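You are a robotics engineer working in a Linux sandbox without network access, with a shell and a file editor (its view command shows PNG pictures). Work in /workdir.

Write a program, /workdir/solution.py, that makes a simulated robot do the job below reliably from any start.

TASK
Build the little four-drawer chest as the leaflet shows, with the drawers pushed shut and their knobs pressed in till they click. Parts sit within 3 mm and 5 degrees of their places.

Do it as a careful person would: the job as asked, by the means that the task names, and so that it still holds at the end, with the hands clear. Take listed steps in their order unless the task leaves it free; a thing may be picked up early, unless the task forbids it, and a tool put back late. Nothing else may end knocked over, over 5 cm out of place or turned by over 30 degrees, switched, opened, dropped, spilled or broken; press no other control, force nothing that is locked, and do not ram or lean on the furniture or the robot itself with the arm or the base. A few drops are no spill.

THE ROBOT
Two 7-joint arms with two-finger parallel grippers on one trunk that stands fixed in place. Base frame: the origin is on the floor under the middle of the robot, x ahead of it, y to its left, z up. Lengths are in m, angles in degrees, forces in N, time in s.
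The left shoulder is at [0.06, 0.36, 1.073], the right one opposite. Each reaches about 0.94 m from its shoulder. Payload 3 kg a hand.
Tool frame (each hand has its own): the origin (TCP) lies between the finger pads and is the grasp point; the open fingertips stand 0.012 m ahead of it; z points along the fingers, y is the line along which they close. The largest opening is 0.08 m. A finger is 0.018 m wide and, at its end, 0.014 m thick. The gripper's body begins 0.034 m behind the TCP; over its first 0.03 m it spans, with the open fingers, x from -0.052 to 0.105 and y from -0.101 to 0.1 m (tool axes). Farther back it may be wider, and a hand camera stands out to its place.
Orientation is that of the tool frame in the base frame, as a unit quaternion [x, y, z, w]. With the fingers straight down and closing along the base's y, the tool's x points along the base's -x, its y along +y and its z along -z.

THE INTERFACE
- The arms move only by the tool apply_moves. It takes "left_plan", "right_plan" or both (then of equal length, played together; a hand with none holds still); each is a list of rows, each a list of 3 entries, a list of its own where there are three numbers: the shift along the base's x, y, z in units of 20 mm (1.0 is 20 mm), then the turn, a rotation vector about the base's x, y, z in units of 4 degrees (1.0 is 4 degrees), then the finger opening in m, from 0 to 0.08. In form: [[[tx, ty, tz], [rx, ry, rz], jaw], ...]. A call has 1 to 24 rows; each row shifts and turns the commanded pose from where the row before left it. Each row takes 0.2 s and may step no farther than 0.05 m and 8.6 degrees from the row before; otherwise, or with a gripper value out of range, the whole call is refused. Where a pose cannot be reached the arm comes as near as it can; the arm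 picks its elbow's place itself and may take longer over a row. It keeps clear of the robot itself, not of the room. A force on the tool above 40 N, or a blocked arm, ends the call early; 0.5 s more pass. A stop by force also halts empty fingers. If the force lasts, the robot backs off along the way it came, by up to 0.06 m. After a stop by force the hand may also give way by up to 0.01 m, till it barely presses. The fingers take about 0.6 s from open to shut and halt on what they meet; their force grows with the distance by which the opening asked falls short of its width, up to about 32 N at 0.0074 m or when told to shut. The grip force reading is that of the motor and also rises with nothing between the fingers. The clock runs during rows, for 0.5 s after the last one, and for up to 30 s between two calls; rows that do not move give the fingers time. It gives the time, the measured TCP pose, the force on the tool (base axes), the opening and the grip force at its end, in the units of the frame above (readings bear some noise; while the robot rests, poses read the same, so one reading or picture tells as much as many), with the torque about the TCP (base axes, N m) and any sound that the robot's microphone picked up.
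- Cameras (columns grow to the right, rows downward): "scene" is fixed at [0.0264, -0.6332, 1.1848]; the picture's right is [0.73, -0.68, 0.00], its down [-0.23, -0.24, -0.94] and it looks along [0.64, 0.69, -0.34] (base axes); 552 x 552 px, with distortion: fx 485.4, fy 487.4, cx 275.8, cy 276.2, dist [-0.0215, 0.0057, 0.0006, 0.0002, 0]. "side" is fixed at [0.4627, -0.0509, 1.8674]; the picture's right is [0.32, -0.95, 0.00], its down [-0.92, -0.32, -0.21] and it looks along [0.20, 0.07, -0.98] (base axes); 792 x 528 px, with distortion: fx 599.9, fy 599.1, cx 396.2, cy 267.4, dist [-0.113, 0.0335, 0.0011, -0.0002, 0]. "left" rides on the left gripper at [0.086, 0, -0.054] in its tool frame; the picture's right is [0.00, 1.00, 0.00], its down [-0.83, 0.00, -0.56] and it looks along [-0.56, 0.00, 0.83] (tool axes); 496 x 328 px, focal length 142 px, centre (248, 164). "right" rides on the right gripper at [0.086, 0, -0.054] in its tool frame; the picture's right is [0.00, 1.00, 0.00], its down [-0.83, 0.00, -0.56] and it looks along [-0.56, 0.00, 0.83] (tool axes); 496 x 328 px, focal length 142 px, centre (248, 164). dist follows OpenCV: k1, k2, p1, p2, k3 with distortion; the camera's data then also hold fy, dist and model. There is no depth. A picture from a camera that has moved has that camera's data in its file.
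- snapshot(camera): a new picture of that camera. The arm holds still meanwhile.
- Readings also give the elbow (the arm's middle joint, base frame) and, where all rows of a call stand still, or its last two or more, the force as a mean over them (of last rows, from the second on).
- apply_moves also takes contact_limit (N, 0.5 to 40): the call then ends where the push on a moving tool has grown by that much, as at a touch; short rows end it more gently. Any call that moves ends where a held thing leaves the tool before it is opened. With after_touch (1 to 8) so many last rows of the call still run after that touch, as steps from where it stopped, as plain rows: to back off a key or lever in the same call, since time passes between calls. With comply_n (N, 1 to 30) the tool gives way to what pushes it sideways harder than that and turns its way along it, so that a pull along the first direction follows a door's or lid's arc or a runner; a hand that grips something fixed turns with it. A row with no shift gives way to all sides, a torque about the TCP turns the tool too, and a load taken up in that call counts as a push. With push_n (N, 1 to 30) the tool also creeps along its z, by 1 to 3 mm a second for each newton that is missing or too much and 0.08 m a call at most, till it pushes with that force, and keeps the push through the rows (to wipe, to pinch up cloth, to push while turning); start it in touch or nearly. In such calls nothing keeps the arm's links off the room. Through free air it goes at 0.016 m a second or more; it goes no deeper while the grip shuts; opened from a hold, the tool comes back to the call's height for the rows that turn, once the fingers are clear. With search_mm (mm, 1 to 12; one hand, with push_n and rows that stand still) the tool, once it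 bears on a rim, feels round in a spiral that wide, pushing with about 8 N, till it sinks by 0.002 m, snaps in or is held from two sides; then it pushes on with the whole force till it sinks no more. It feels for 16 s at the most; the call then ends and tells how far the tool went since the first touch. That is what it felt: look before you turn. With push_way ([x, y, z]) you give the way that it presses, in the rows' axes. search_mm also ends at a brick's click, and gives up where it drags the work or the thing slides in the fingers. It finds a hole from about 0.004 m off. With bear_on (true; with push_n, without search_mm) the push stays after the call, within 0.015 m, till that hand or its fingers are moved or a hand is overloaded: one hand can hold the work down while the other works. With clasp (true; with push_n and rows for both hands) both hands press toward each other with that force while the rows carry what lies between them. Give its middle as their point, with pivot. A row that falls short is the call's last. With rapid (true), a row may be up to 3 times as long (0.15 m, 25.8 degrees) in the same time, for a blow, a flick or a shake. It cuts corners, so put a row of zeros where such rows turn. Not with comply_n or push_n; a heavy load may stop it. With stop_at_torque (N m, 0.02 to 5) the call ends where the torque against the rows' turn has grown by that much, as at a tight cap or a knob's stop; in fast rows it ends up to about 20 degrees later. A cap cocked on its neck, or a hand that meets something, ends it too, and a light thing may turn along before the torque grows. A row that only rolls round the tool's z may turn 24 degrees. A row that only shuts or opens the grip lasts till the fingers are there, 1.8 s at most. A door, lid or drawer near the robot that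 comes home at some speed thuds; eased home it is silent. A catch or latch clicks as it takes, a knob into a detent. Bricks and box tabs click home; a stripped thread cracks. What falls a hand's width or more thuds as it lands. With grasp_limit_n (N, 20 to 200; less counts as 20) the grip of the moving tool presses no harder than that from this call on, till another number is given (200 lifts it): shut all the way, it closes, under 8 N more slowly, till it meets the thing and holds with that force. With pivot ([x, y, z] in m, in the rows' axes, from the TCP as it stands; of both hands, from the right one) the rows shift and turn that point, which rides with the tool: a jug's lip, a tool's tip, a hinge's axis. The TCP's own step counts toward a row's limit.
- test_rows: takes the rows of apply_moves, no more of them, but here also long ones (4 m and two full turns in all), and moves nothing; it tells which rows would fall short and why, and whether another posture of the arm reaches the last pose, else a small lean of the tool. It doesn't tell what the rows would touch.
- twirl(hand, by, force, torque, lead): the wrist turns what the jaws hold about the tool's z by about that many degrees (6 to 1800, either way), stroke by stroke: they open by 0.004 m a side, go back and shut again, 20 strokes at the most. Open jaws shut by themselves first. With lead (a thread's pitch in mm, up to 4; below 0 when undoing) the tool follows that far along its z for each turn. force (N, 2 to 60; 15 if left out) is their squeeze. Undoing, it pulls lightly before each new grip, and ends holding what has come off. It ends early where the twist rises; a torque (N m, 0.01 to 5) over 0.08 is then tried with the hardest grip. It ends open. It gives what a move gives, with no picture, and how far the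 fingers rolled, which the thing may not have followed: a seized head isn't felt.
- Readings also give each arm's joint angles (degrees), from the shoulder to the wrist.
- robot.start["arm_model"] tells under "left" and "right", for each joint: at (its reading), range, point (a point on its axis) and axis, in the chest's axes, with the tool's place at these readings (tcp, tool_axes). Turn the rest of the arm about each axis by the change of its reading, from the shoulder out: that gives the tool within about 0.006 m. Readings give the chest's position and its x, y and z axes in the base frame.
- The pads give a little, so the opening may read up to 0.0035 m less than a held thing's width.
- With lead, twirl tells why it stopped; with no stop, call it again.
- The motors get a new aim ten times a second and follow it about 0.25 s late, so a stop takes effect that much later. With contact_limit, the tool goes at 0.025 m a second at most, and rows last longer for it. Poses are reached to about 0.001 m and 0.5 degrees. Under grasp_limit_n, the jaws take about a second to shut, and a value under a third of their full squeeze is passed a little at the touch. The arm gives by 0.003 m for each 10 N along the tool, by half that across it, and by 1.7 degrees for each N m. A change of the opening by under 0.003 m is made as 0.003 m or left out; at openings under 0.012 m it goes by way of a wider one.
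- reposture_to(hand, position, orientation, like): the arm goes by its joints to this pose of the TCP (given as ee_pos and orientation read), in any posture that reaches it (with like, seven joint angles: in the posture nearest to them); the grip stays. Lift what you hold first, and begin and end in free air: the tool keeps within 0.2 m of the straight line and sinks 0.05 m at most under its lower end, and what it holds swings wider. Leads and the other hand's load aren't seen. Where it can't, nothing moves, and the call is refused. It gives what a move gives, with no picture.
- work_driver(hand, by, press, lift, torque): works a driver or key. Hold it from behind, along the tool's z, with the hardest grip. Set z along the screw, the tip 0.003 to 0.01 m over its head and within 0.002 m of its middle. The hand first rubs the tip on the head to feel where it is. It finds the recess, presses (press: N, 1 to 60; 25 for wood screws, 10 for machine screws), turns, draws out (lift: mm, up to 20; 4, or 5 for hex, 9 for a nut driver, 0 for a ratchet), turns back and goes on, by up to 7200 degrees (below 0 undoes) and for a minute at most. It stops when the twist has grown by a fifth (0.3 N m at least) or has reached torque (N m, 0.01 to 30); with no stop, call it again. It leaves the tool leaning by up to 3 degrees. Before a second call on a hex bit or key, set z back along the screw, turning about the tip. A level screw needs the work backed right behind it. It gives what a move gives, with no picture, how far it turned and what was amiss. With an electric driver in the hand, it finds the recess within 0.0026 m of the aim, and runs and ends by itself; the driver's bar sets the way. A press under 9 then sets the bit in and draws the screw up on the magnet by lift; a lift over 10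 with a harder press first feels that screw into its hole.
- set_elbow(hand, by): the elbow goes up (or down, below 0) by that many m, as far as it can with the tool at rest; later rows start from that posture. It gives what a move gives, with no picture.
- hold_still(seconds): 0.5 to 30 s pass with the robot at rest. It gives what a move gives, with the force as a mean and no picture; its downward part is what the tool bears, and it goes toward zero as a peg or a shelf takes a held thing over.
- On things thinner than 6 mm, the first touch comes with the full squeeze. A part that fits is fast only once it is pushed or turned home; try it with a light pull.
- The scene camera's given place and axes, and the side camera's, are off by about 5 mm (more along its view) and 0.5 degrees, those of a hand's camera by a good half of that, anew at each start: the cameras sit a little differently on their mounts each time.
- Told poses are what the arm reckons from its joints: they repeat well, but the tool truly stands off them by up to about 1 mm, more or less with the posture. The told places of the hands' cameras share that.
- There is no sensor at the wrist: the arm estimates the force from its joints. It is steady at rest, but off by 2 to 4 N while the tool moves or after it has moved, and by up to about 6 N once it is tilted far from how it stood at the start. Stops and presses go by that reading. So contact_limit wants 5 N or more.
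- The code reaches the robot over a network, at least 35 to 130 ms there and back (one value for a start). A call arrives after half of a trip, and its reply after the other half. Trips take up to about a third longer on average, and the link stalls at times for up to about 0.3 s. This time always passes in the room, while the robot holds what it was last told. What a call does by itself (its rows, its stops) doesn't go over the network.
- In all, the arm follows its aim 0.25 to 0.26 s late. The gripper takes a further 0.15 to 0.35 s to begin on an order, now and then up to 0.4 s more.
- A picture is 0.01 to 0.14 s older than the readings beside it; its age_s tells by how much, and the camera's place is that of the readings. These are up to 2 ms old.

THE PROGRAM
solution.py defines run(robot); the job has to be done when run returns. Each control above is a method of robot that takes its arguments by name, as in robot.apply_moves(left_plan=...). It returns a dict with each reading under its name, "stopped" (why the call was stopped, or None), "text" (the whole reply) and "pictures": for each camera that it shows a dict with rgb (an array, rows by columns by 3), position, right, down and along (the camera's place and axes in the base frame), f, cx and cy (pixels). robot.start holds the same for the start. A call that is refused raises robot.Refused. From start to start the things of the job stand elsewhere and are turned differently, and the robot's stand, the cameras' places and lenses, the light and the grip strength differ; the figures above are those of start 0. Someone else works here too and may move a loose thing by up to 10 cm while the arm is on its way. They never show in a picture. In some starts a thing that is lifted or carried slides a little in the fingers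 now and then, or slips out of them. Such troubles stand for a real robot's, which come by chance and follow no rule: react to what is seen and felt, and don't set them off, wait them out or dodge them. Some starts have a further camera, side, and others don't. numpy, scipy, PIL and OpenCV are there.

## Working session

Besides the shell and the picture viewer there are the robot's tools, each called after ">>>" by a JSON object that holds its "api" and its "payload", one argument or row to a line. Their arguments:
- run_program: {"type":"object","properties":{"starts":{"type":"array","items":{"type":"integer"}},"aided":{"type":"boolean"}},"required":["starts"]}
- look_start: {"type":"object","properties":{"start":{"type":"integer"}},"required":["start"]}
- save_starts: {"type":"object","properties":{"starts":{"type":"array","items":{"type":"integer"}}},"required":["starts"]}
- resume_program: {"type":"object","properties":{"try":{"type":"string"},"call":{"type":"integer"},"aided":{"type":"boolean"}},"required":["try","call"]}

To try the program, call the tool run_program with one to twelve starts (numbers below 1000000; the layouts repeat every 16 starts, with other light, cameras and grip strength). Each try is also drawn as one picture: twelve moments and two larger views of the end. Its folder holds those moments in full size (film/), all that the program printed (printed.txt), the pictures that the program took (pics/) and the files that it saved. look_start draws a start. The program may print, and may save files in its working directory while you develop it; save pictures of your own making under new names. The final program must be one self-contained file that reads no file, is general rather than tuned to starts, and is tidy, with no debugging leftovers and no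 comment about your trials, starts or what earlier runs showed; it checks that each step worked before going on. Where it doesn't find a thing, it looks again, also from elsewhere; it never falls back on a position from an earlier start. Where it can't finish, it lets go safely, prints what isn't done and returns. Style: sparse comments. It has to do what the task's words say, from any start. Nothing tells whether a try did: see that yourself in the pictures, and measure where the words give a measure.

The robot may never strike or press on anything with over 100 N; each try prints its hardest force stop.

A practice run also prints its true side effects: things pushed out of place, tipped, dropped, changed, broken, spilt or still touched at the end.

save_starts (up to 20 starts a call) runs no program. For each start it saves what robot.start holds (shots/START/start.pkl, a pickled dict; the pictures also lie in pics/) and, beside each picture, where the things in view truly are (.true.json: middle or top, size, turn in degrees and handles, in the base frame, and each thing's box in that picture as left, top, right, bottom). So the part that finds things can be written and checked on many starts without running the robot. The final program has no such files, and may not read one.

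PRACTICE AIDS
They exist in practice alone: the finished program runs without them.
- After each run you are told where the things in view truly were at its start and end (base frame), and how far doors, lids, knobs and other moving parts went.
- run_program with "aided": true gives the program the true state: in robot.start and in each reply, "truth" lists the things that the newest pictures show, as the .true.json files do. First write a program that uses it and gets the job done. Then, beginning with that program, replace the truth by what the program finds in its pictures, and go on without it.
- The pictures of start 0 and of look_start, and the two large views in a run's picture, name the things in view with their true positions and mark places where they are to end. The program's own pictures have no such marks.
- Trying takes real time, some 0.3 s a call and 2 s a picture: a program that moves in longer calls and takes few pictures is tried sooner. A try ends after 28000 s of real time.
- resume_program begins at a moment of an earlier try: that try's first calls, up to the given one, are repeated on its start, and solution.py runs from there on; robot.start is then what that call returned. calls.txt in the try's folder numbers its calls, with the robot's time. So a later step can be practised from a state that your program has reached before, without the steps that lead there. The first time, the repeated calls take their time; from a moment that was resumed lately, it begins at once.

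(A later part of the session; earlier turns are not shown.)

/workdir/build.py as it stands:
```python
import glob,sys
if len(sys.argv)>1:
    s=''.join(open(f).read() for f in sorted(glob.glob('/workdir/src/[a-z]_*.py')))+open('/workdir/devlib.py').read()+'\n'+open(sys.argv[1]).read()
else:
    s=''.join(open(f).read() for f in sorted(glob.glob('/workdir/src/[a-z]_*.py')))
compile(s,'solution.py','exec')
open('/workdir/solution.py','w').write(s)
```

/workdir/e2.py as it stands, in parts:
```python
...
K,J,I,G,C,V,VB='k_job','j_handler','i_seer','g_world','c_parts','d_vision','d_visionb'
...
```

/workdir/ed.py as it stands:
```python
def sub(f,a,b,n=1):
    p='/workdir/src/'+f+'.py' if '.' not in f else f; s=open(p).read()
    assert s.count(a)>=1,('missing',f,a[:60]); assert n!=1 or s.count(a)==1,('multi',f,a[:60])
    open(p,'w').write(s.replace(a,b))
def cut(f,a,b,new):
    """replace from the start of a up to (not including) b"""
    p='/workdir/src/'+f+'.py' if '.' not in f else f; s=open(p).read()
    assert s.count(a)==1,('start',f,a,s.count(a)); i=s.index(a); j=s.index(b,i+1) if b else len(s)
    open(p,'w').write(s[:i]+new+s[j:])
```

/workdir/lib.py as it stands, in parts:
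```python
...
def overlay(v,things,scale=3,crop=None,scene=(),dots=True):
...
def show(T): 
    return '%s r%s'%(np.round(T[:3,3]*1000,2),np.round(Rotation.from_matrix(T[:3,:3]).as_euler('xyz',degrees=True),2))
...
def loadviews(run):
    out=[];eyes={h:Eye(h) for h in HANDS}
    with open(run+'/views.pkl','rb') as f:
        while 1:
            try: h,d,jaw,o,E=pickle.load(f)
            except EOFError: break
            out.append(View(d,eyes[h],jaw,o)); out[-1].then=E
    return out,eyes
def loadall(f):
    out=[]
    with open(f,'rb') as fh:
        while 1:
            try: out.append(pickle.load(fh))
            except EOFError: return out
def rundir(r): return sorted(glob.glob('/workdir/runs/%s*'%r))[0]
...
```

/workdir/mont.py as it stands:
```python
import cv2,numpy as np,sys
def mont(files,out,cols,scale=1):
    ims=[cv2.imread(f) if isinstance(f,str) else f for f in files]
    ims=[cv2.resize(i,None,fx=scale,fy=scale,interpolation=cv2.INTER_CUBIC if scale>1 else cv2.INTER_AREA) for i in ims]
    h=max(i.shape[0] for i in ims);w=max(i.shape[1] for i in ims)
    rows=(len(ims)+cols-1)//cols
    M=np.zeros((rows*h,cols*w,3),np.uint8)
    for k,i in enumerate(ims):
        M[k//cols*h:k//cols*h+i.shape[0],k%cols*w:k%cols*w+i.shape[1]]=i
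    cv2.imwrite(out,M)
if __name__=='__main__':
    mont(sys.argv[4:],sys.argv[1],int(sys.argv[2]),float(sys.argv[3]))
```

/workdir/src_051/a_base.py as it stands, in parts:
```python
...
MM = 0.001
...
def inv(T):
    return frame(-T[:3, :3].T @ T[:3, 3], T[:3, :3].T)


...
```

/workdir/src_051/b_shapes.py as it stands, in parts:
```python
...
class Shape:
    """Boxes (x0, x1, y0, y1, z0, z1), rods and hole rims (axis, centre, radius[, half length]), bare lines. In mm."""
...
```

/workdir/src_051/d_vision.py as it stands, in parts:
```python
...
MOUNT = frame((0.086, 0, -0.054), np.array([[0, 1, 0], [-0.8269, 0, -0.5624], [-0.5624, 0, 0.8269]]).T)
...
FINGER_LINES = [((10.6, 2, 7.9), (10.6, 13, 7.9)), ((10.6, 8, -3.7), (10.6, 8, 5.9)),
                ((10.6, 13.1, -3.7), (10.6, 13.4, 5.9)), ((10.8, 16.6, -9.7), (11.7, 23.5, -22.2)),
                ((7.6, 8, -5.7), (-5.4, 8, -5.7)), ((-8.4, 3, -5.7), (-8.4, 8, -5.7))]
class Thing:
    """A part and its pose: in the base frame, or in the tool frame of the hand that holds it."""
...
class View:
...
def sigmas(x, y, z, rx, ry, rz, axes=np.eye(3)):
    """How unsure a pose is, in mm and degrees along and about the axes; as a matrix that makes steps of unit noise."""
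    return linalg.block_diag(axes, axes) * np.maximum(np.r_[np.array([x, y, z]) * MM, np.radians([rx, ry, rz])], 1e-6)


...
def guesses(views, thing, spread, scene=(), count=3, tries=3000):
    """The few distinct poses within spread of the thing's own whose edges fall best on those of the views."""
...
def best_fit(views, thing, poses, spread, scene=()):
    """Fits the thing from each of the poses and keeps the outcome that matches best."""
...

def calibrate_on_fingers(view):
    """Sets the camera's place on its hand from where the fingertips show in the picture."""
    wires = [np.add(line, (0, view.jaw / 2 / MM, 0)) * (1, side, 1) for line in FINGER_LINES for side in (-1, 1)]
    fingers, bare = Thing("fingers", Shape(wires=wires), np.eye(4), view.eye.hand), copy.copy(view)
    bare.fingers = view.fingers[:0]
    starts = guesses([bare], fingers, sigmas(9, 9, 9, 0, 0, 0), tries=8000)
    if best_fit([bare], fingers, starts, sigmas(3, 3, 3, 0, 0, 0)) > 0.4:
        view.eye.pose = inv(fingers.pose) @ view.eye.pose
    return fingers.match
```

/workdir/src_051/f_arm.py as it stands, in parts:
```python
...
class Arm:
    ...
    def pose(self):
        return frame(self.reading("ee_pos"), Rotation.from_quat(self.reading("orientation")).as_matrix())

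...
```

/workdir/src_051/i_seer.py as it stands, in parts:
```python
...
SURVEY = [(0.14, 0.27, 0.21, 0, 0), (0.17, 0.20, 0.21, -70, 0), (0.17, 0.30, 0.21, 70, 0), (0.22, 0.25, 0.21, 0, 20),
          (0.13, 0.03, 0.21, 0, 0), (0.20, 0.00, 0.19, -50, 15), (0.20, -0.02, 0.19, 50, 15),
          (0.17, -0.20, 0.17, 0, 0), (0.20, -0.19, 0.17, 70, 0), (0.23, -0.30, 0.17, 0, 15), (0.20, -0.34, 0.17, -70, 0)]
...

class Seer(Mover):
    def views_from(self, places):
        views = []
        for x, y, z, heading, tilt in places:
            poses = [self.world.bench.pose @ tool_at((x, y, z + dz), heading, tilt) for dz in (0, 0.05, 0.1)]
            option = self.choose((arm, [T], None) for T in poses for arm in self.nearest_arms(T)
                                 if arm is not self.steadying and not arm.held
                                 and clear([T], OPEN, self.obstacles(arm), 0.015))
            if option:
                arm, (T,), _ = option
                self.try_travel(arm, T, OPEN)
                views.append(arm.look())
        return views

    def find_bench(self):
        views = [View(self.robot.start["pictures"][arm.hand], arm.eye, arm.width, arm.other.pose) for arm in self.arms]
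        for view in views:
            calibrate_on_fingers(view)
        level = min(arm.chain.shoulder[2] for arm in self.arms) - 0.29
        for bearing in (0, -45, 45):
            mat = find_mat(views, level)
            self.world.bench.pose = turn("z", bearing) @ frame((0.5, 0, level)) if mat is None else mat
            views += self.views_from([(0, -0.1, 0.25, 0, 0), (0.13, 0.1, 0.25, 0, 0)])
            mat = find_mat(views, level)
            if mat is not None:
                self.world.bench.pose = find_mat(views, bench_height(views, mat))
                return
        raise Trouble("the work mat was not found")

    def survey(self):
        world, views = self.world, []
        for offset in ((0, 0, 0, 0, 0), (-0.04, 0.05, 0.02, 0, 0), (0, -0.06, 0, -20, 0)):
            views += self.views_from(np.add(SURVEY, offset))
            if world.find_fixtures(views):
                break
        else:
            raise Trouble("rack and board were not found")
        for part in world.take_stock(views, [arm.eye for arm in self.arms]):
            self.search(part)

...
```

```bash
cd /workdir; sed -n 218,262p runs/051_start70/trace.txt | sed -e 's/@e.*//; s/  */ /g' | cut -c1-190
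```

```text
386.9 l apply n7 [ 641.5 71.3 1059.7] r[-179.6 -0.1 -91. ] F[ 1. -1.4 -0.5] w0.0397 
393.8 l repos n0 {'hand': 'left'} [ 642.1 69.2 1060.7] r[-179.9 -0.1 -1.1] F[-1.1 -1.3 -0.6] w0.0397 
397.0 l apply n11 [717.4 68. 933.5] r[-179.9 0.1 -0.6] F[-0.7 -1.4 0.7] w0.0000 
# sight v55 plinth m0.91 [674.5 68.4 739.9] r[ -0. 0. -90.8] TRUE[-0.5 1.6 0.1]
399.1 l apply n6 [716.7 67.5 892.3] r[-179.9 0.2 -0.6] F[-0.6 -0.8 -0.1] w0.0000 
400.5 l apply n3 {'contact_limit': 6} [717.3 67.4 884.1] r[-179.9 0.1 -0.6] F[-0.4 -0.5 0.4] w0.0000 stopped in row 3 (left hand): the force on the tool changed by as much as was asked; the 
401.9 l apply n4 {'push_n': 26, 'push_way': [-0.0, -0.0, -1.0], 'bear_on': True} [718.4 66.8 884.2] r[179.9 -0.1 -0.5] F[-6.6 1.9 25.6] w0.0000 
403.8 r apply n3 [ 409.3 -366.4 1060.3] r[-179.9 0.3 179. ] F[0.6 0.6 1.6] w0.0800 
407.3 r repos n0 {'hand': 'right'} [ 634.5 -279.5 1060.4] r[-180. -47.2 1.4] F[-1.1 0.4 -0.2] w0.0800 
411.3 r apply n15 [ 681.9 -190.9 835.8] r[-179.9 -46.9 0.8] F[-0.4 0.8 -0.5] w0.0590 
# sight v56 drawer m0.64 [ 780.7 -198.4 749.3] r[ -0. -0. -89.] TRUE[-1.7 5.4 -0. ]
# TROUBLE the drawer has been moved
416.2 r apply n14 [ 636.3 -280.7 1060. ] r[-179.9 -46.8 1. ] F[-0.2 1.9 -0.4] w0.0590 
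418.6 r repos n0 {'hand': 'right'} [ 633.8 -353.1 1060.5] r[-179.8 -46.9 1.1] F[-0.8 1.4 -0.3] w0.0590 
422.5 r apply n14 [ 684.3 -336.8 835.4] r[179.9 -47.2 1. ] F[0.5 1.7 1.5] w0.0590 
# sight v57 drawer m0.69 [ 786.8 -344. 749.5] r[ -0. 0. -89.3] TRUE[-3.8 5. -0.3]
# TROUBLE the drawer has been moved
424.3 r apply n2 [ 694.8 -344.9 835. ] r[179.9 -47. 1. ] F[ 0.1 2.2 -0.3] w0.0590 
# sight v58 drawer m0.75 [ 785.6 -344.2 749.6] r[ -0. -0. -88.5] TRUE[-2.6 5.2 -0.3]
426.2 r apply n5 [ 715.9 -345.9 815.2] r[179.9 -47. 1.4] F[-0.5 -0.3 0. ] w0.0590 
# sight v59 drawer m0.61 [ 786.5 -343.5 749.8] r[ -0. -0. -88.9] TRUE[-3.5 4.5 -0.6]
428.8 r apply n8 {'contact_limit': 6} [ 736.3 -344.1 796.7] r[179.9 -47. 1.4] F[-0.1 0.5 -0.8] w0.0590 stopped in row 8 (right hand): the force on the tool changed by as much as was asked; t
# TROUBLE the fingers met something on their way to the drawer
430.2 r apply n4 [ 706.8 -345.7 823.7] r[179.7 -47. 1.5] F[ 0.2 1.4 -1.6] w0.0590 
431.8 l apply n5 [717. 67.8 907.5] r[179.9 -0.1 -0.9] F[-0.3 -1.8 -0.4] w0.0000 
437.6 l apply n24 [ 514.2 256.6 1090.1] r[179.8 0. 118. ] F[ 0.4 -1.6 -0.9] w0.0000 
440.2 l apply n10 [ 410.4 353.5 1090.3] r[180. 0.3 179.2] F[-0.3 -1.5 -0.9] w0.0000 
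444.8 r apply n14 [ 634.7 -342.9 1061. ] r[-179.9 -47. 1.4] F[-0.2 2.2 -1. ] w0.0590 
448.7 r repos n0 {'hand': 'right'} [ 634.6 -340.5 1060.4] r[-179.9 10. 118.9] F[1. 1.3 1.4] w0.0590 
452.3 r apply n13 [ 754.5 -343. 900.2] r[179.9 10.1 118.9] F[-0.6 0.6 -0.3] w0.0800 
455.8 r apply n12 [ 754.2 -342.8 900.7] r[-180. 9.8 179. ] F[-0.1 0.6 -1.3] w0.0800 
459.7 r apply n13 [ 754.6 -342.7 900.9] r[ 179.9 9.9 -121.2] F[-0.4 1.2 0.4] w0.0800 
465.5 r apply n19 [ 409.6 -367. 1090.6] r[179.9 -0.1 179. ] F[-0.6 0.7 -0.4] w0.0800 
471.4 l apply n24 [ 704.3 79.6 1090.4] r[-180. 0.2 6.2] F[-1.7 -1.6 -0.1] w0.0000 
474.0 l apply n10 [716.7 67.6 934.1] r[180. 0.1 -0.7] F[ 0.6 -1.2 0.3] w0.0000 
# sight v63 plinth m0.83 [675.6 68.2 740. ] r[ 0. 0. -90.9] TRUE[ 0.4 0.8 -0. ]
476.4 l apply n6 [716.9 68.1 892.1] r[180. 0.1 -0.7] F[ 0.1 -1.2 0.3] w0.0000 
477.8 l apply n3 {'contact_limit': 6} [716.9 67.3 884.2] r[180. 0.1 -0.7] F[-0.2 -1.3 0.5] w0.0000 stopped in row 3 (left hand): the force on the tool changed by as much as was asked; the co
479.2 l apply n4 {'push_n': 26, 'push_way': [-0.0, -0.0, -1.0], 'bear_on': True} [718.2 66.8 884.1] r[179.8 -0.1 -0.7] F[-6.4 0.9 25.5] w0.0000 
480.7 r set_e n0 {'hand': 'right', 'by': 0.25} [ 409.1 -367. 1090.7] r[179.9 -0.1 179.1] F[-0.3 1.1 -0.9] w0.0800 right hand out of reach, approached as far as the arm can: row 1 
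482.3 l apply n5 [716.3 68.1 908. ] r[179.8 -0.1 -0.8] F[ 0. -1.8 -0.4] w0.0000 
487.9 l apply n24 [ 513.9 256.6 1089.8] r[179.9 0.5 117.8] F[-0.8 -2.2 -0.4] w0.0000 
490.5 l apply n10 [ 409.5 354.1 1090. ] r[-179.8 0.5 178.7] F[-0.9 -1.7 -0.1] w0.0000 
496.4 r apply n24 [ 738.4 -198.9 837.6] r[-179.8 -0. 91.1] F[ 0.3 0.2 -0.2] w0.0262 
497.3 r apply n1 [ 738.3 -198.9 838. ] r[180. -0.2 91. ] F[ 0.3 0. -0.3] w0.0262 
```

```bash
cd /workdir; cat w11.py; python3 - <<'E'
from lib import *
ev=loadall(rundir('051_start70')+'/events.pkl')
e=[e for e in ev if e['n']==56][0]
print('board',show(e['board']),'rack',show(e['rack']))
print('before',show(e['before']),'after',show(e['after']))
for p in e['parts'][8:]: print(show(p[0]))
for t in e['truth']:
    if 'drawer' in t['name']: print(t['name'],t['centre'],t['yaw'])
E
```

```text
"""overlay events: w11.py RUN n n n  (view numbers): the estimate after the event"""
from lib import *
import sys
d=rundir(sys.argv[1]); V,eyes=loadviews(d); E=loadall(d+'/events.pkl'); ims=[]
for n in map(int,sys.argv[2:]):
    e=[e for e in E if e['n']==n][0]; W=setworld(World(),e); v=V[n]; v.eye.pose=e['eye']; p=W.parts[e['i']]; p.pose=e['after']
    ims.append(overlay(v,[p],3,(110,390,60,290),W.scene))
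while len(ims)%2: ims.append(ims[0]*0)
cv2.imwrite('/tmp/a.png',np.vstack([np.hstack(ims[i:i+2]) for i in range(0,len(ims),2)]))
board [ 724.67 -226.19  740.27] r[ -0.  -0. -89.] rack [720.42 316.15 740.27] r[ -0.    -0.   -89.83]
before [ 772.71 -188.85  749.27] r[ -0.     0.   -88.85] after [ 780.69 -198.42  749.28] r[ -0.    -0.   -88.95]
[ 771.53 -116.16  749.27] r[ -0.     0.   -88.97]
[ 780.69 -198.42  749.28] r[ -0.    -0.   -88.95]
[ 773.63 -261.82  749.27] r[ -0.     0.   -88.48]
[ 775.24 -334.98  749.27] r[ -0.    -0.   -88.91]
[ 645.28 -118.89  758.27] r[ -0.     0.   -89.21]
[ 646.59 -190.37  758.27] r[ -0.   0. -89.]
[ 647.05 -263.46  758.27] r[ -0.     0.   -89.13]
[ 648.75 -335.49  758.27] r[ -0.     0.   -89.01]
small drawer [0.777, -0.12, 0.771] -88.0
small drawer [0.779, -0.193, 0.771] -88.0
small drawer [0.781, -0.266, 0.771] -88.0
small drawer [0.783, -0.339, 0.771] -88.0
drawer knob [0.651, -0.123, 0.758] -88.0
drawer knob [0.653, -0.196, 0.758] -88.0
drawer knob [0.655, -0.269, 0.758] -88.0
drawer knob [0.657, -0.342, 0.758] -88.0
```

```bash
cd /workdir; cat q12.py; export OMP_NUM_THREADS=1; python3 - <<'E'
from lib import *
d=rundir('051_start70'); V,eyes=loadviews(d)
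for i,v in enumerate(V[:22]): print(i,v.eye.hand,round(v.jaw,4),show(v.tool),'|',show(inv(MOUNT)@v.then))
for i in (0,1):
    v=V[i]; m=calibrate_on_fingers(v); print(m,(v.eye.pose[:3,3]-MOUNT[:3,3])*1e3)
print((V[57].then[:3,3]-MOUNT[:3,3])*1e3,(V[55].then[:3,3]-MOUNT[:3,3])*1e3)
E
```

```text
"""replay survey: level"""
from lib import *
import sys,time
from multiprocessing import Pool
def prep(d):
    V,eyes=loadviews(d); n0=min(loadall(d+'/events.pkl')[0]['n'],15); W=World()
    for v in V[:2]: calibrate_on_fingers(v)
    level=1.073-0.29; mat=find_mat(V[:4],level); W.bench.pose=find_mat(V[:4],bench_height(V[:4],mat))
    return W,V[4:n0],eyes
def one(d):
    W,V,eyes=prep(d); z0=W.level; t=time.time()
    ok=W.find_fixtures(V); z1=W.level
    if not ok: return d[-11:]+' no fixtures'
    lost=W.take_stock(V,list(eyes.values()))
    return '%s n%d mat %.1f fix %.1f stock %.1f  match %.2f lost %d  %.0fs'%(d[-11:],len(V),z0*1e3,z1*1e3,W.level*1e3,np.mean([p.match for p in W.parts]),len(lost),time.time()-t)
if __name__=='__main__':
    ds=[d for r in sys.argv[1:] for d in sorted(glob.glob('/workdir/runs/%s*'%r)) if glob.glob(d+'/events.pkl')]
    for l in Pool(2).imap(one,ds): print(l,flush=True)
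0 left 0.08 [ 532.18  265.25 1071.72] r[-179.97    0.08  179.98] | [0. 0. 0.] r[0. 0. 0.]
1 right 0.08 [ 588.81 -301.91 1029.52] r[-179.98    0.01  179.94] | [0. 0. 0.] r[0. 0. 0.]
2 right 0.08 [ 533.71  -58.73 1032.51] r[-179.93    0.01  179.96] | [ 5.82 -2.09 -5.72] r[ 0. -0.  0.]
3 left 0.08 [ 664.02  141.83 1033.18] r[ 179.92   -0.08 -179.5 ] | [0.44 1.62 7.02] r[-0. -0.  0.]
4 left 0.08 [686.61 319.95 959.16] r[-180.     -0.09  179.23] | [0.44 1.62 7.02] r[-0. -0.  0.]
5 left 0.08 [715.79 249.55 959.58] r[179.9   -0.01 108.86] | [0.44 1.62 7.02] r[-0. -0.  0.]
6 left 0.08 [717.4  349.16 959.32] r[-179.95    0.02 -111.24] | [0.44 1.62 7.02] r[-0. -0.  0.]
7 left 0.08 [766.48 299.13 959.48] r[-179.77   20.29  179.28] | [0.44 1.62 7.02] r[-0. -0.  0.]
8 left 0.08 [672.03  81.08 959.32] r[-179.84   -0.06  178.88] | [0.44 1.62 7.02] r[-0. -0.  0.]
9 left 0.08 [741.74  49.77 939.66] r[-179.93   15.04  128.85] | [0.44 1.62 7.02] r[-0. -0.  0.]
10 left 0.08 [742.01  29.45 939.25] r[ 179.95   14.85 -131.42] | [0.44 1.62 7.02] r[-0. -0.  0.]
11 right 0.08 [ 707.58 -150.02  918.84] r[179.91   0.09 179.13] | [ 5.82 -2.09 -5.72] r[ 0. -0.  0.]
12 right 0.08 [ 738.27 -140.63  919.19] r[-179.84   -0.2  -111.34] | [ 5.82 -2.09 -5.72] r[ 0. -0.  0.]
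13 right 0.08 [ 765.58 -251.25  918.67] r[-179.82   15.1   178.83] | [ 5.82 -2.09 -5.72] r[ 0. -0.  0.]
14 right 0.08 [ 735.06 -290.65  919.08] r[-179.99    0.46  108.95] | [ 5.82 -2.09 -5.72] r[ 0. -0.  0.]
15 left 0.055 [773.64  35.76 833.47] r[179.87  21.96  92.71] | [0.54 1.67 6.78] r[-0.11  0.08  0.04]
16 left 0.055 [773.66  35.29 793.27] r[179.93  21.96  91.66] | [0.54 1.67 6.78] r[-0.11  0.08  0.04]
17 left 0.055 [672.91  67.07 818.21] r[179.77  22.21  89.25] | [0.54 1.67 6.78] r[-0.11  0.08  0.04]
18 left 0.032 [638.64 413.34 895.02] r[-179.82    0.15 -179.93] | [0.54 1.67 6.78] r[-0.11  0.08  0.04]
19 left 0.032 [638.86 413.44 875.52] r[-179.83   -0.05  179.94] | [0.54 1.67 6.78] r[-0.11  0.08  0.04]
20 left 0.012 [681.78 132.58 870.57] r[-179.93   -0.02  179.57] | [0.54 1.67 6.78] r[-0.11  0.08  0.04]
21 left 0.012 [681.88 131.51 862.56] r[-179.95   -0.03  179.57] | [0.54 1.67 6.78] r[-0.11  0.08  0.04]
0.9722222222222222 [-5.28255941  0.4388955   4.89158433]
0.7881944444444448 [ 4.94213907  5.82166421 -3.5527371 ]
[ 4.7686035   4.6176553  -1.64382803] [-5.19214589  0.54132165  4.66918504]
```

```bash
cd /workdir; export OMP_NUM_THREADS=1; cat > h1.py <<'E'
from lib import *
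import sys
d=rundir('051_start70'); V,eyes=loadviews(d)
def fing(view):
    wires = [np.add(line, (0, view.jaw / 2 / MM, 0)) * (1, side, 1) for line in FINGER_LINES for side in (-1, 1)]
    return Thing("fingers", Shape(wires=wires), np.eye(4), view.eye.hand)
ims=[]
for i in (1,2,11,12,13,14,60,61):
    v=V[i]; v.eye.pose=MOUNT.copy(); m=calibrate_on_fingers(v); print(i,v.jaw,round(m,2),np.round((v.eye.pose[:3,3]-MOUNT[:3,3])*1e3,1))
    if i in (1,12):
        b=copy.copy(v); b.fingers=v.fingers[:0]; ims.append(overlay(b,[fing(v)],4,(130,370,140,290)))
cv2.imwrite('/tmp/a.png',np.vstack(ims))
E
python3 h1.py
```

```text
1 0.08 0.79 [ 4.9  5.8 -3.6]
2 0.08 0.78 [-1.3  1.2  1.2]
11 0.08 0.64 [-1.5  1.2  1.4]
12 0.08 0.81 [-1.3  1.3  0.9]
13 0.08 0.84 [-1.6  1.1  1.3]
14 0.08 0.68 [-1.4  1.3  1.1]
60 0.08 0.82 [-1.4  1.3  1.3]
61 0.08 0.82 [-1.4  1.2  1.3]
```

View /tmp/a.png

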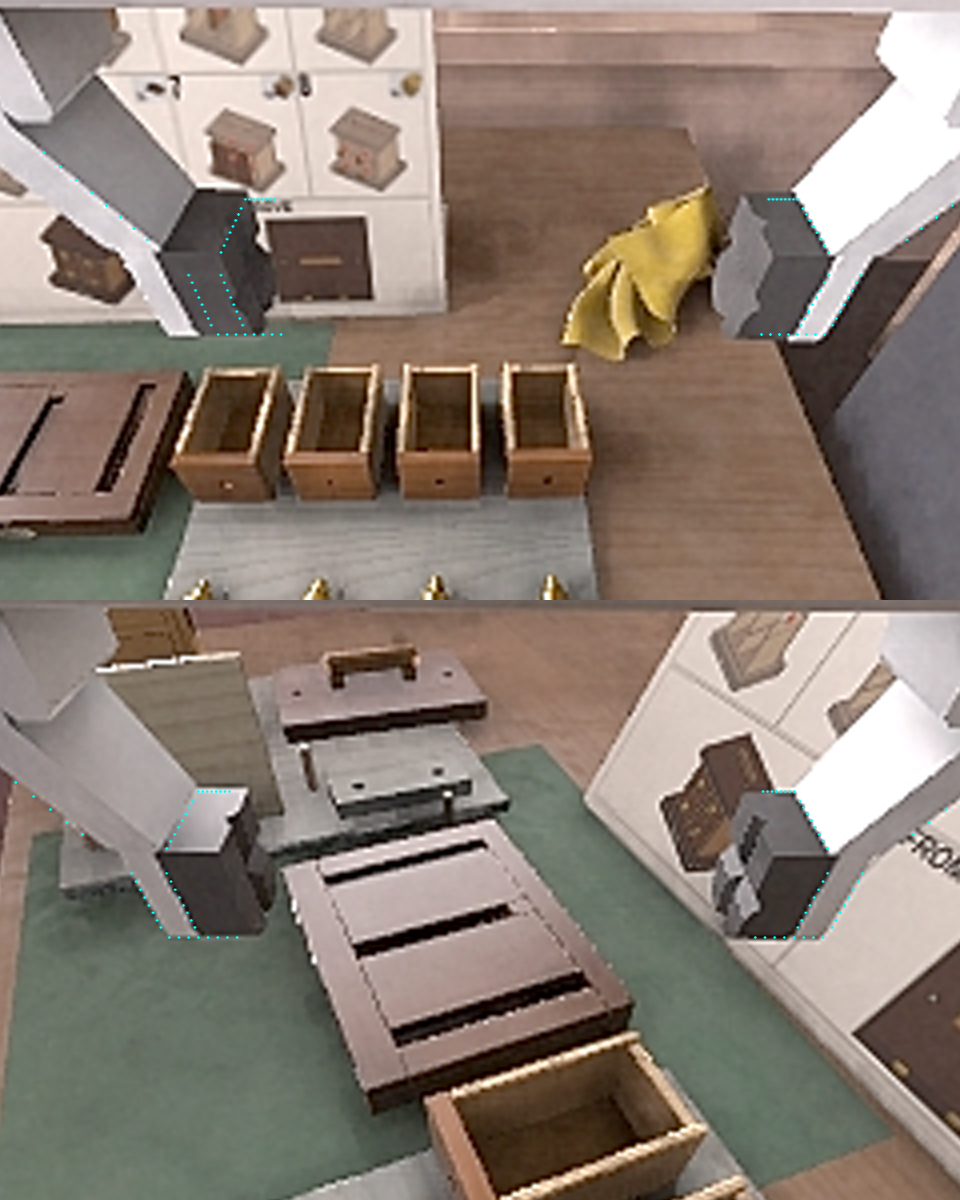

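```bash
cd /workdir; export OMP_NUM_THREADS=1; python3 - <<'E'
from ed import *
cut('src/d_vision.py','def calibrate_on_fingers(view):',None,'''def calibrate_on_fingers(eye, views):
    """Sets the camera's place on its hand from where the open fingers show in its pictures."""
    bare = [copy.copy(view) for view in views if view.eye is eye]
    for view in bare:
        view.fingers = view.fingers[:0]
    wires = [np.add(line, (0, bare[0].jaw / 2 / MM, 0)) * (1, side, 1) for line in FINGER_LINES for side in (-1, 1)]
    fingers, eye.pose = Thing("fingers", Shape(wires=wires), np.eye(4), eye.hand), MOUNT
    starts = guesses(bare, fingers, sigmas(10, 10, 10, 0, 0, 0), count=5, tries=12000)
    if best_fit(bare, fingers, starts, sigmas(3, 3, 3, 0, 0, 0)) > 0.4:
        eye.pose = inv(fingers.pose) @ MOUNT
''')
E
cat > h2.py <<'E'
from lib import *
import sys,time
from multiprocessing import Pool
def one(d):
    V,eyes=loadviews(d); E=loadall(d+'/events.pkl'); n0=min(E[0]['n'],15); out=d[-11:]
    for h,eye in eyes.items():
        late=[v.then for v in V[n0+1:] if v.eye is eye]
        bare=[copy.copy(v) for v in V[:n0] if v.eye is eye]
        for v in bare: v.fingers=v.fingers[:0]
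        wires = [np.add(line, (0, 40, 0)) * (1, side, 1) for line in FINGER_LINES for side in (-1, 1)]
        f=Thing("fingers", Shape(wires=wires), np.eye(4), eye.hand); res=[]
        for T in guesses(bare,f,sigmas(10,10,10,0,0,0),count=5,tries=12000):
            res.append((best_fit(bare,f,[T],sigmas(3,3,3,0,0,0)),-f.pose[:3,3]*1e3))
        m,p=max(res,key=lambda r:r[0]); k=[i for i,r in enumerate(res) if np.linalg.norm(r[1]-p)<1][0]; second=max([r[0] for r in res if np.linalg.norm(r[1]-p)>2],default=0)
        out+=' | %s n%d k%d %.2f/%.2f d%s'%(h[0],len(bare),k,m,second,np.round(p-(late[-1][:3,3]-MOUNT[:3,3])*1e3,1) if late else '')
    return out
if __name__=='__main__':
    ds=[d for r in sys.argv[1:] for d in sorted(glob.glob('/workdir/runs/%s*'%r)) if glob.glob(d+'/events.pkl')]
    for l in Pool(2).imap(one,ds): print(l,flush=True)
E
time python3 h2.py 040 043 044 045 046 051
```

```text
040_start33 | l n1 k2 0.72/0.63 d[ 0.  0. -0.] | r n14 k0 0.92/0.56 d[-0.2 -0.9 -0.9]
040_start42 | l n9 k0 0.90/0.58 d[ 0.   0.4 -0.7] | r n6 k0 0.80/0.56 d[ 0.1 -0.1 -0.3]
040_start44 | l n6 k0 0.95/0.56 d[0.1 0.5 0.2] | r n9 k0 0.97/0.61 d[ 0.  -0.1  0.3]
040_start47 | l n8 k0 0.83/0.56 d[ 0.1 -0.1 -0.3] | r n7 k0 0.92/0.57 d[-0.3  0.5  1.1]
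043_start34 | l n9 k0 0.94/0.61 d[-0.2  0.2 -1. ] | r n6 k0 0.94/0.66 d[-0.5  0.6 -0.4]
043_start43 | l n9 k0 0.91/0.60 d[-0.1  0.1 -0.6] | r n6 k0 0.93/0.59 d
043_start49 | l n1 k0 0.91/0.68 d[-0.1 -0.   0.1] | r n14 k0 0.85/0.53 d[ 0.1 -0.1 -0.7]
043_start58 | l n9 k0 0.73/0.55 d[ 0.3 -0.2 -0.1] | r n6 k0 0.93/0.59 d[-0.  -0.3 -0.4]
044_start37 | l n9 k0 0.78/0.63 d[ 0.1  0.3 -0.5] | r n6 k0 0.94/0.55 d[-0.  -0.2  0.6]
044_start39 | l n9 k0 0.93/0.64 d[-1.2 -0.8  1.9] | r n6 k0 0.80/0.49 d[-1.1 -1.1  2.7]
044_start41 | l n9 k0 0.89/0.54 d[ 0.4 -0.1 -0.7] | r n6 k0 0.86/0.53 d[-0.3  0.1 -1. ]
044_start46 | l n8 k0 0.96/0.63 d[-1.6  0.5  1.3] | r n7 k0 0.71/0.52 d[-1.1 -2.2  0.6]
044_start65 | l n1 k0 0.93/0.64 d[ 0. -0.  0.] | r n14 k0 0.81/0.57 d[ 0.3  0.4 -0.4]
045_start48 | l n9 k0 0.96/0.66 d[ 0.2 -0.   0.1] | r n6 k0 0.86/0.59 d[-0.7  0.7 -1.2]
045_start51 | l n9 k0 0.99/0.57 d[ 0.2  0.1 -1. ] | r n6 k0 0.74/0.49 d[-0.1  0.3 -0.5]
045_start52 | l n7 k0 0.97/0.60 d[ 0.2  0.3 -1.2] | r n8 k0 0.94/0.59 d[-0.3  0.6 -1.1]
045_start55 | l n9 k0 0.94/0.64 d[ 0.3 -0.2 -0.4] | r n6 k0 0.86/0.56 d
045_start62 | l n7 k0 0.79/0.62 d[-0.2  0.1 -0.8] | r n8 k0 0.94/0.57 d[-0.3  0.2  0.1]
046_start55 | l n9 k0 0.95/0.66 d[ 0.2 -0.3  0. ] | r n6 k0 0.86/0.56 d[-0.2 -0.1  0.5]
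046_start56 | l n9 k0 0.95/0.58 d[ 0.1  0.3 -0.3] | r n6 k0 0.77/0.53 d[ 0.1  0.2 -0.2]
046_start57 | l n9 k0 0.89/0.58 d[ 0.4 -0.3 -0.6] | r n6 k0 0.91/0.55 d[ 0.1 -0.1 -0.2]
046_start61 | l n9 k0 0.88/0.55 d[ 0.2 -0.6 -0.7] | r n6 k0 0.96/0.60 d[-0.   0.4  0.1]
051_start66 | l n9 k0 0.89/0.57 d[ 0.1 -1.  -0.1] | r n6 k0 0.99/0.58 d[-0.4  0.  -0.8]
051_start67 | l n9 k0 0.93/0.64 d[ 0.5 -0.4  0.7] | r n6 k0 0.93/0.59 d[ 0.   0.4 -0.4]
051_start68 | l n7 k0 0.90/0.60 d[-0.2 -0.1 -1.2] | r n8 k0 0.93/0.58 d[ 0.1  0.4 -0.4]
051_start69 | l n9 k0 0.84/0.63 d[-0.2 -0.1 -0.7] | r n6 k0 0.87/0.63 d[-0.2  0.9  0.1]
051_start70 | l n9 k0 0.93/0.62 d[-0.1 -0.1  0.2] | r n6 k0 0.73/0.58 d[-6.3 -3.4  2.9]
051_start72 | l n9 k0 0.88/0.60 d[ 0.3 -0.2  0.5] | r n6 k0 0.89/0.62 d[0.1 0.4 1. ]
real	0m47.514s
user	1m21.068s
sys	0m9.771s
```

```bash
cd /workdir; export OMP_NUM_THREADS=1; python3 - <<'E'
from ed import *
sub('src/d_vision.py',', count=5, tries=12000)',', tries=12000)')
sub('src/i_seer.py','''    def find_bench(self):
        views = [View(self.robot.start["pictures"][arm.hand], arm.eye, arm.width, arm.other.pose) for arm in self.arms]
        for view in views:
            calibrate_on_fingers(view)
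        level = min(arm.chain.shoulder[2] for arm in self.arms) - 0.29
''','''    def calibrate(self, views):
        for arm in self.arms:
            calibrate_on_fingers(arm.eye, self.first_views + views)

    def find_bench(self):
        views, level = list(self.first_views), min(arm.chain.shoulder[2] for arm in self.arms) - 0.29
        self.calibrate([])
''')
sub('src/i_seer.py','''class Seer(Mover):
''','''class Seer(Mover):
    def __init__(self, robot):
        super().__init__(robot)
        pictures = robot.start["pictures"]
        self.first_views = [View(pictures[arm.hand], arm.eye, arm.width, arm.other.pose) for arm in self.arms]

''')
sub('src/i_seer.py','''            views += self.views_from(np.add(SURVEY, offset))
''','''            views += self.views_from(np.add(SURVEY, offset))
            self.calibrate(views)
''')
sub('q12.py','''    for v in V[:2]: calibrate_on_fingers(v)
''','')
sub('q12.py','''    return W,V[4:n0],eyes''','''    for e in eyes.values(): calibrate_on_fingers(e,V[:2]+V[4:n0])
    return W,V[4:n0],eyes''')
E
time python3 q12.py 040 043 044 045 046 051
```

```text
040_start33 n11 mat 745.0 fix 739.8 stock 738.9  match 0.74 lost 0  28s
040_start42 n11 mat 741.0 fix 739.8 stock 739.5  match 0.69 lost 0  29s
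040_start44 n11 mat 745.0 fix 739.5 stock 740.2  match 0.76 lost 0  29s
040_start47 n11 mat 741.0 fix 739.7 stock 740.9  match 0.66 lost 0  28s
043_start34 n11 mat 737.0 fix 739.1 stock 738.8  match 0.76 lost 0  30s
043_start43 n11 mat 741.0 fix 739.2 stock 739.2  match 0.75 lost 0  29s
043_start49 n11 mat 745.0 fix 739.6 stock 738.5  match 0.74 lost 0  29s
043_start58 n11 mat 745.0 fix 740.2 stock 739.9  match 0.68 lost 0  31s
044_start37 n11 mat 745.0 fix 739.9 stock 739.8  match 0.77 lost 0  29s
044_start39 n11 mat 741.0 fix 739.9 stock 739.2  match 0.73 lost 0  29s
044_start41 n11 mat 753.0 fix 739.9 stock 739.7  match 0.67 lost 0  29s
044_start46 n11 mat 745.0 fix 738.9 stock 738.8  match 0.72 lost 0  29s
044_start65 n11 mat 745.0 fix 739.8 stock 739.1  match 0.75 lost 0  29s
045_start48 n11 mat 737.0 fix 739.8 stock 739.6  match 0.77 lost 0  29s
045_start51 n11 mat 745.0 fix 739.4 stock 739.1  match 0.72 lost 0  29s
045_start52 n11 mat 733.0 fix 739.3 stock 738.8  match 0.76 lost 1  29s
045_start55 n11 mat 741.0 fix 739.9 stock 739.7  match 0.74 lost 0  29s
045_start62 n11 mat 745.0 fix 739.4 stock 739.5  match 0.73 lost 0  30s
046_start55 n11 mat 741.0 fix 739.8 stock 740.1  match 0.74 lost 0  29s
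046_start56 n11 mat 745.0 fix 739.7 stock 739.8  match 0.70 lost 0  30s
046_start57 n11 mat 749.0 fix 740.2 stock 740.4  match 0.74 lost 0  29s
046_start61 n11 mat 745.0 fix 739.7 stock 739.4  match 0.71 lost 0  30s
051_start66 n11 mat 745.0 fix 739.3 stock 738.8  match 0.74 lost 0  30s
051_start67 n11 mat 749.0 fix 740.3 stock 740.3  match 0.75 lost 0  31s
051_start68 n11 mat 741.0 fix 739.4 stock 738.3  match 0.77 lost 0  29s
051_start69 n11 mat 745.0 fix 740.1 stock 739.1  match 0.78 lost 0  29s
051_start70 n11 mat 749.0 fix 739.7 stock 739.2  match 0.77 lost 0  30s
051_start72 n11 mat 741.0 fix 739.7 stock 740.5  match 0.78 lost 0  30s
real	7m50.920s
user	14m55.959s
sys	0m19.578s
```

```bash
cd /workdir; python3 build.py x0.py; rm -rf src_060; cp -r src src_060
```

```text
(no output)
```

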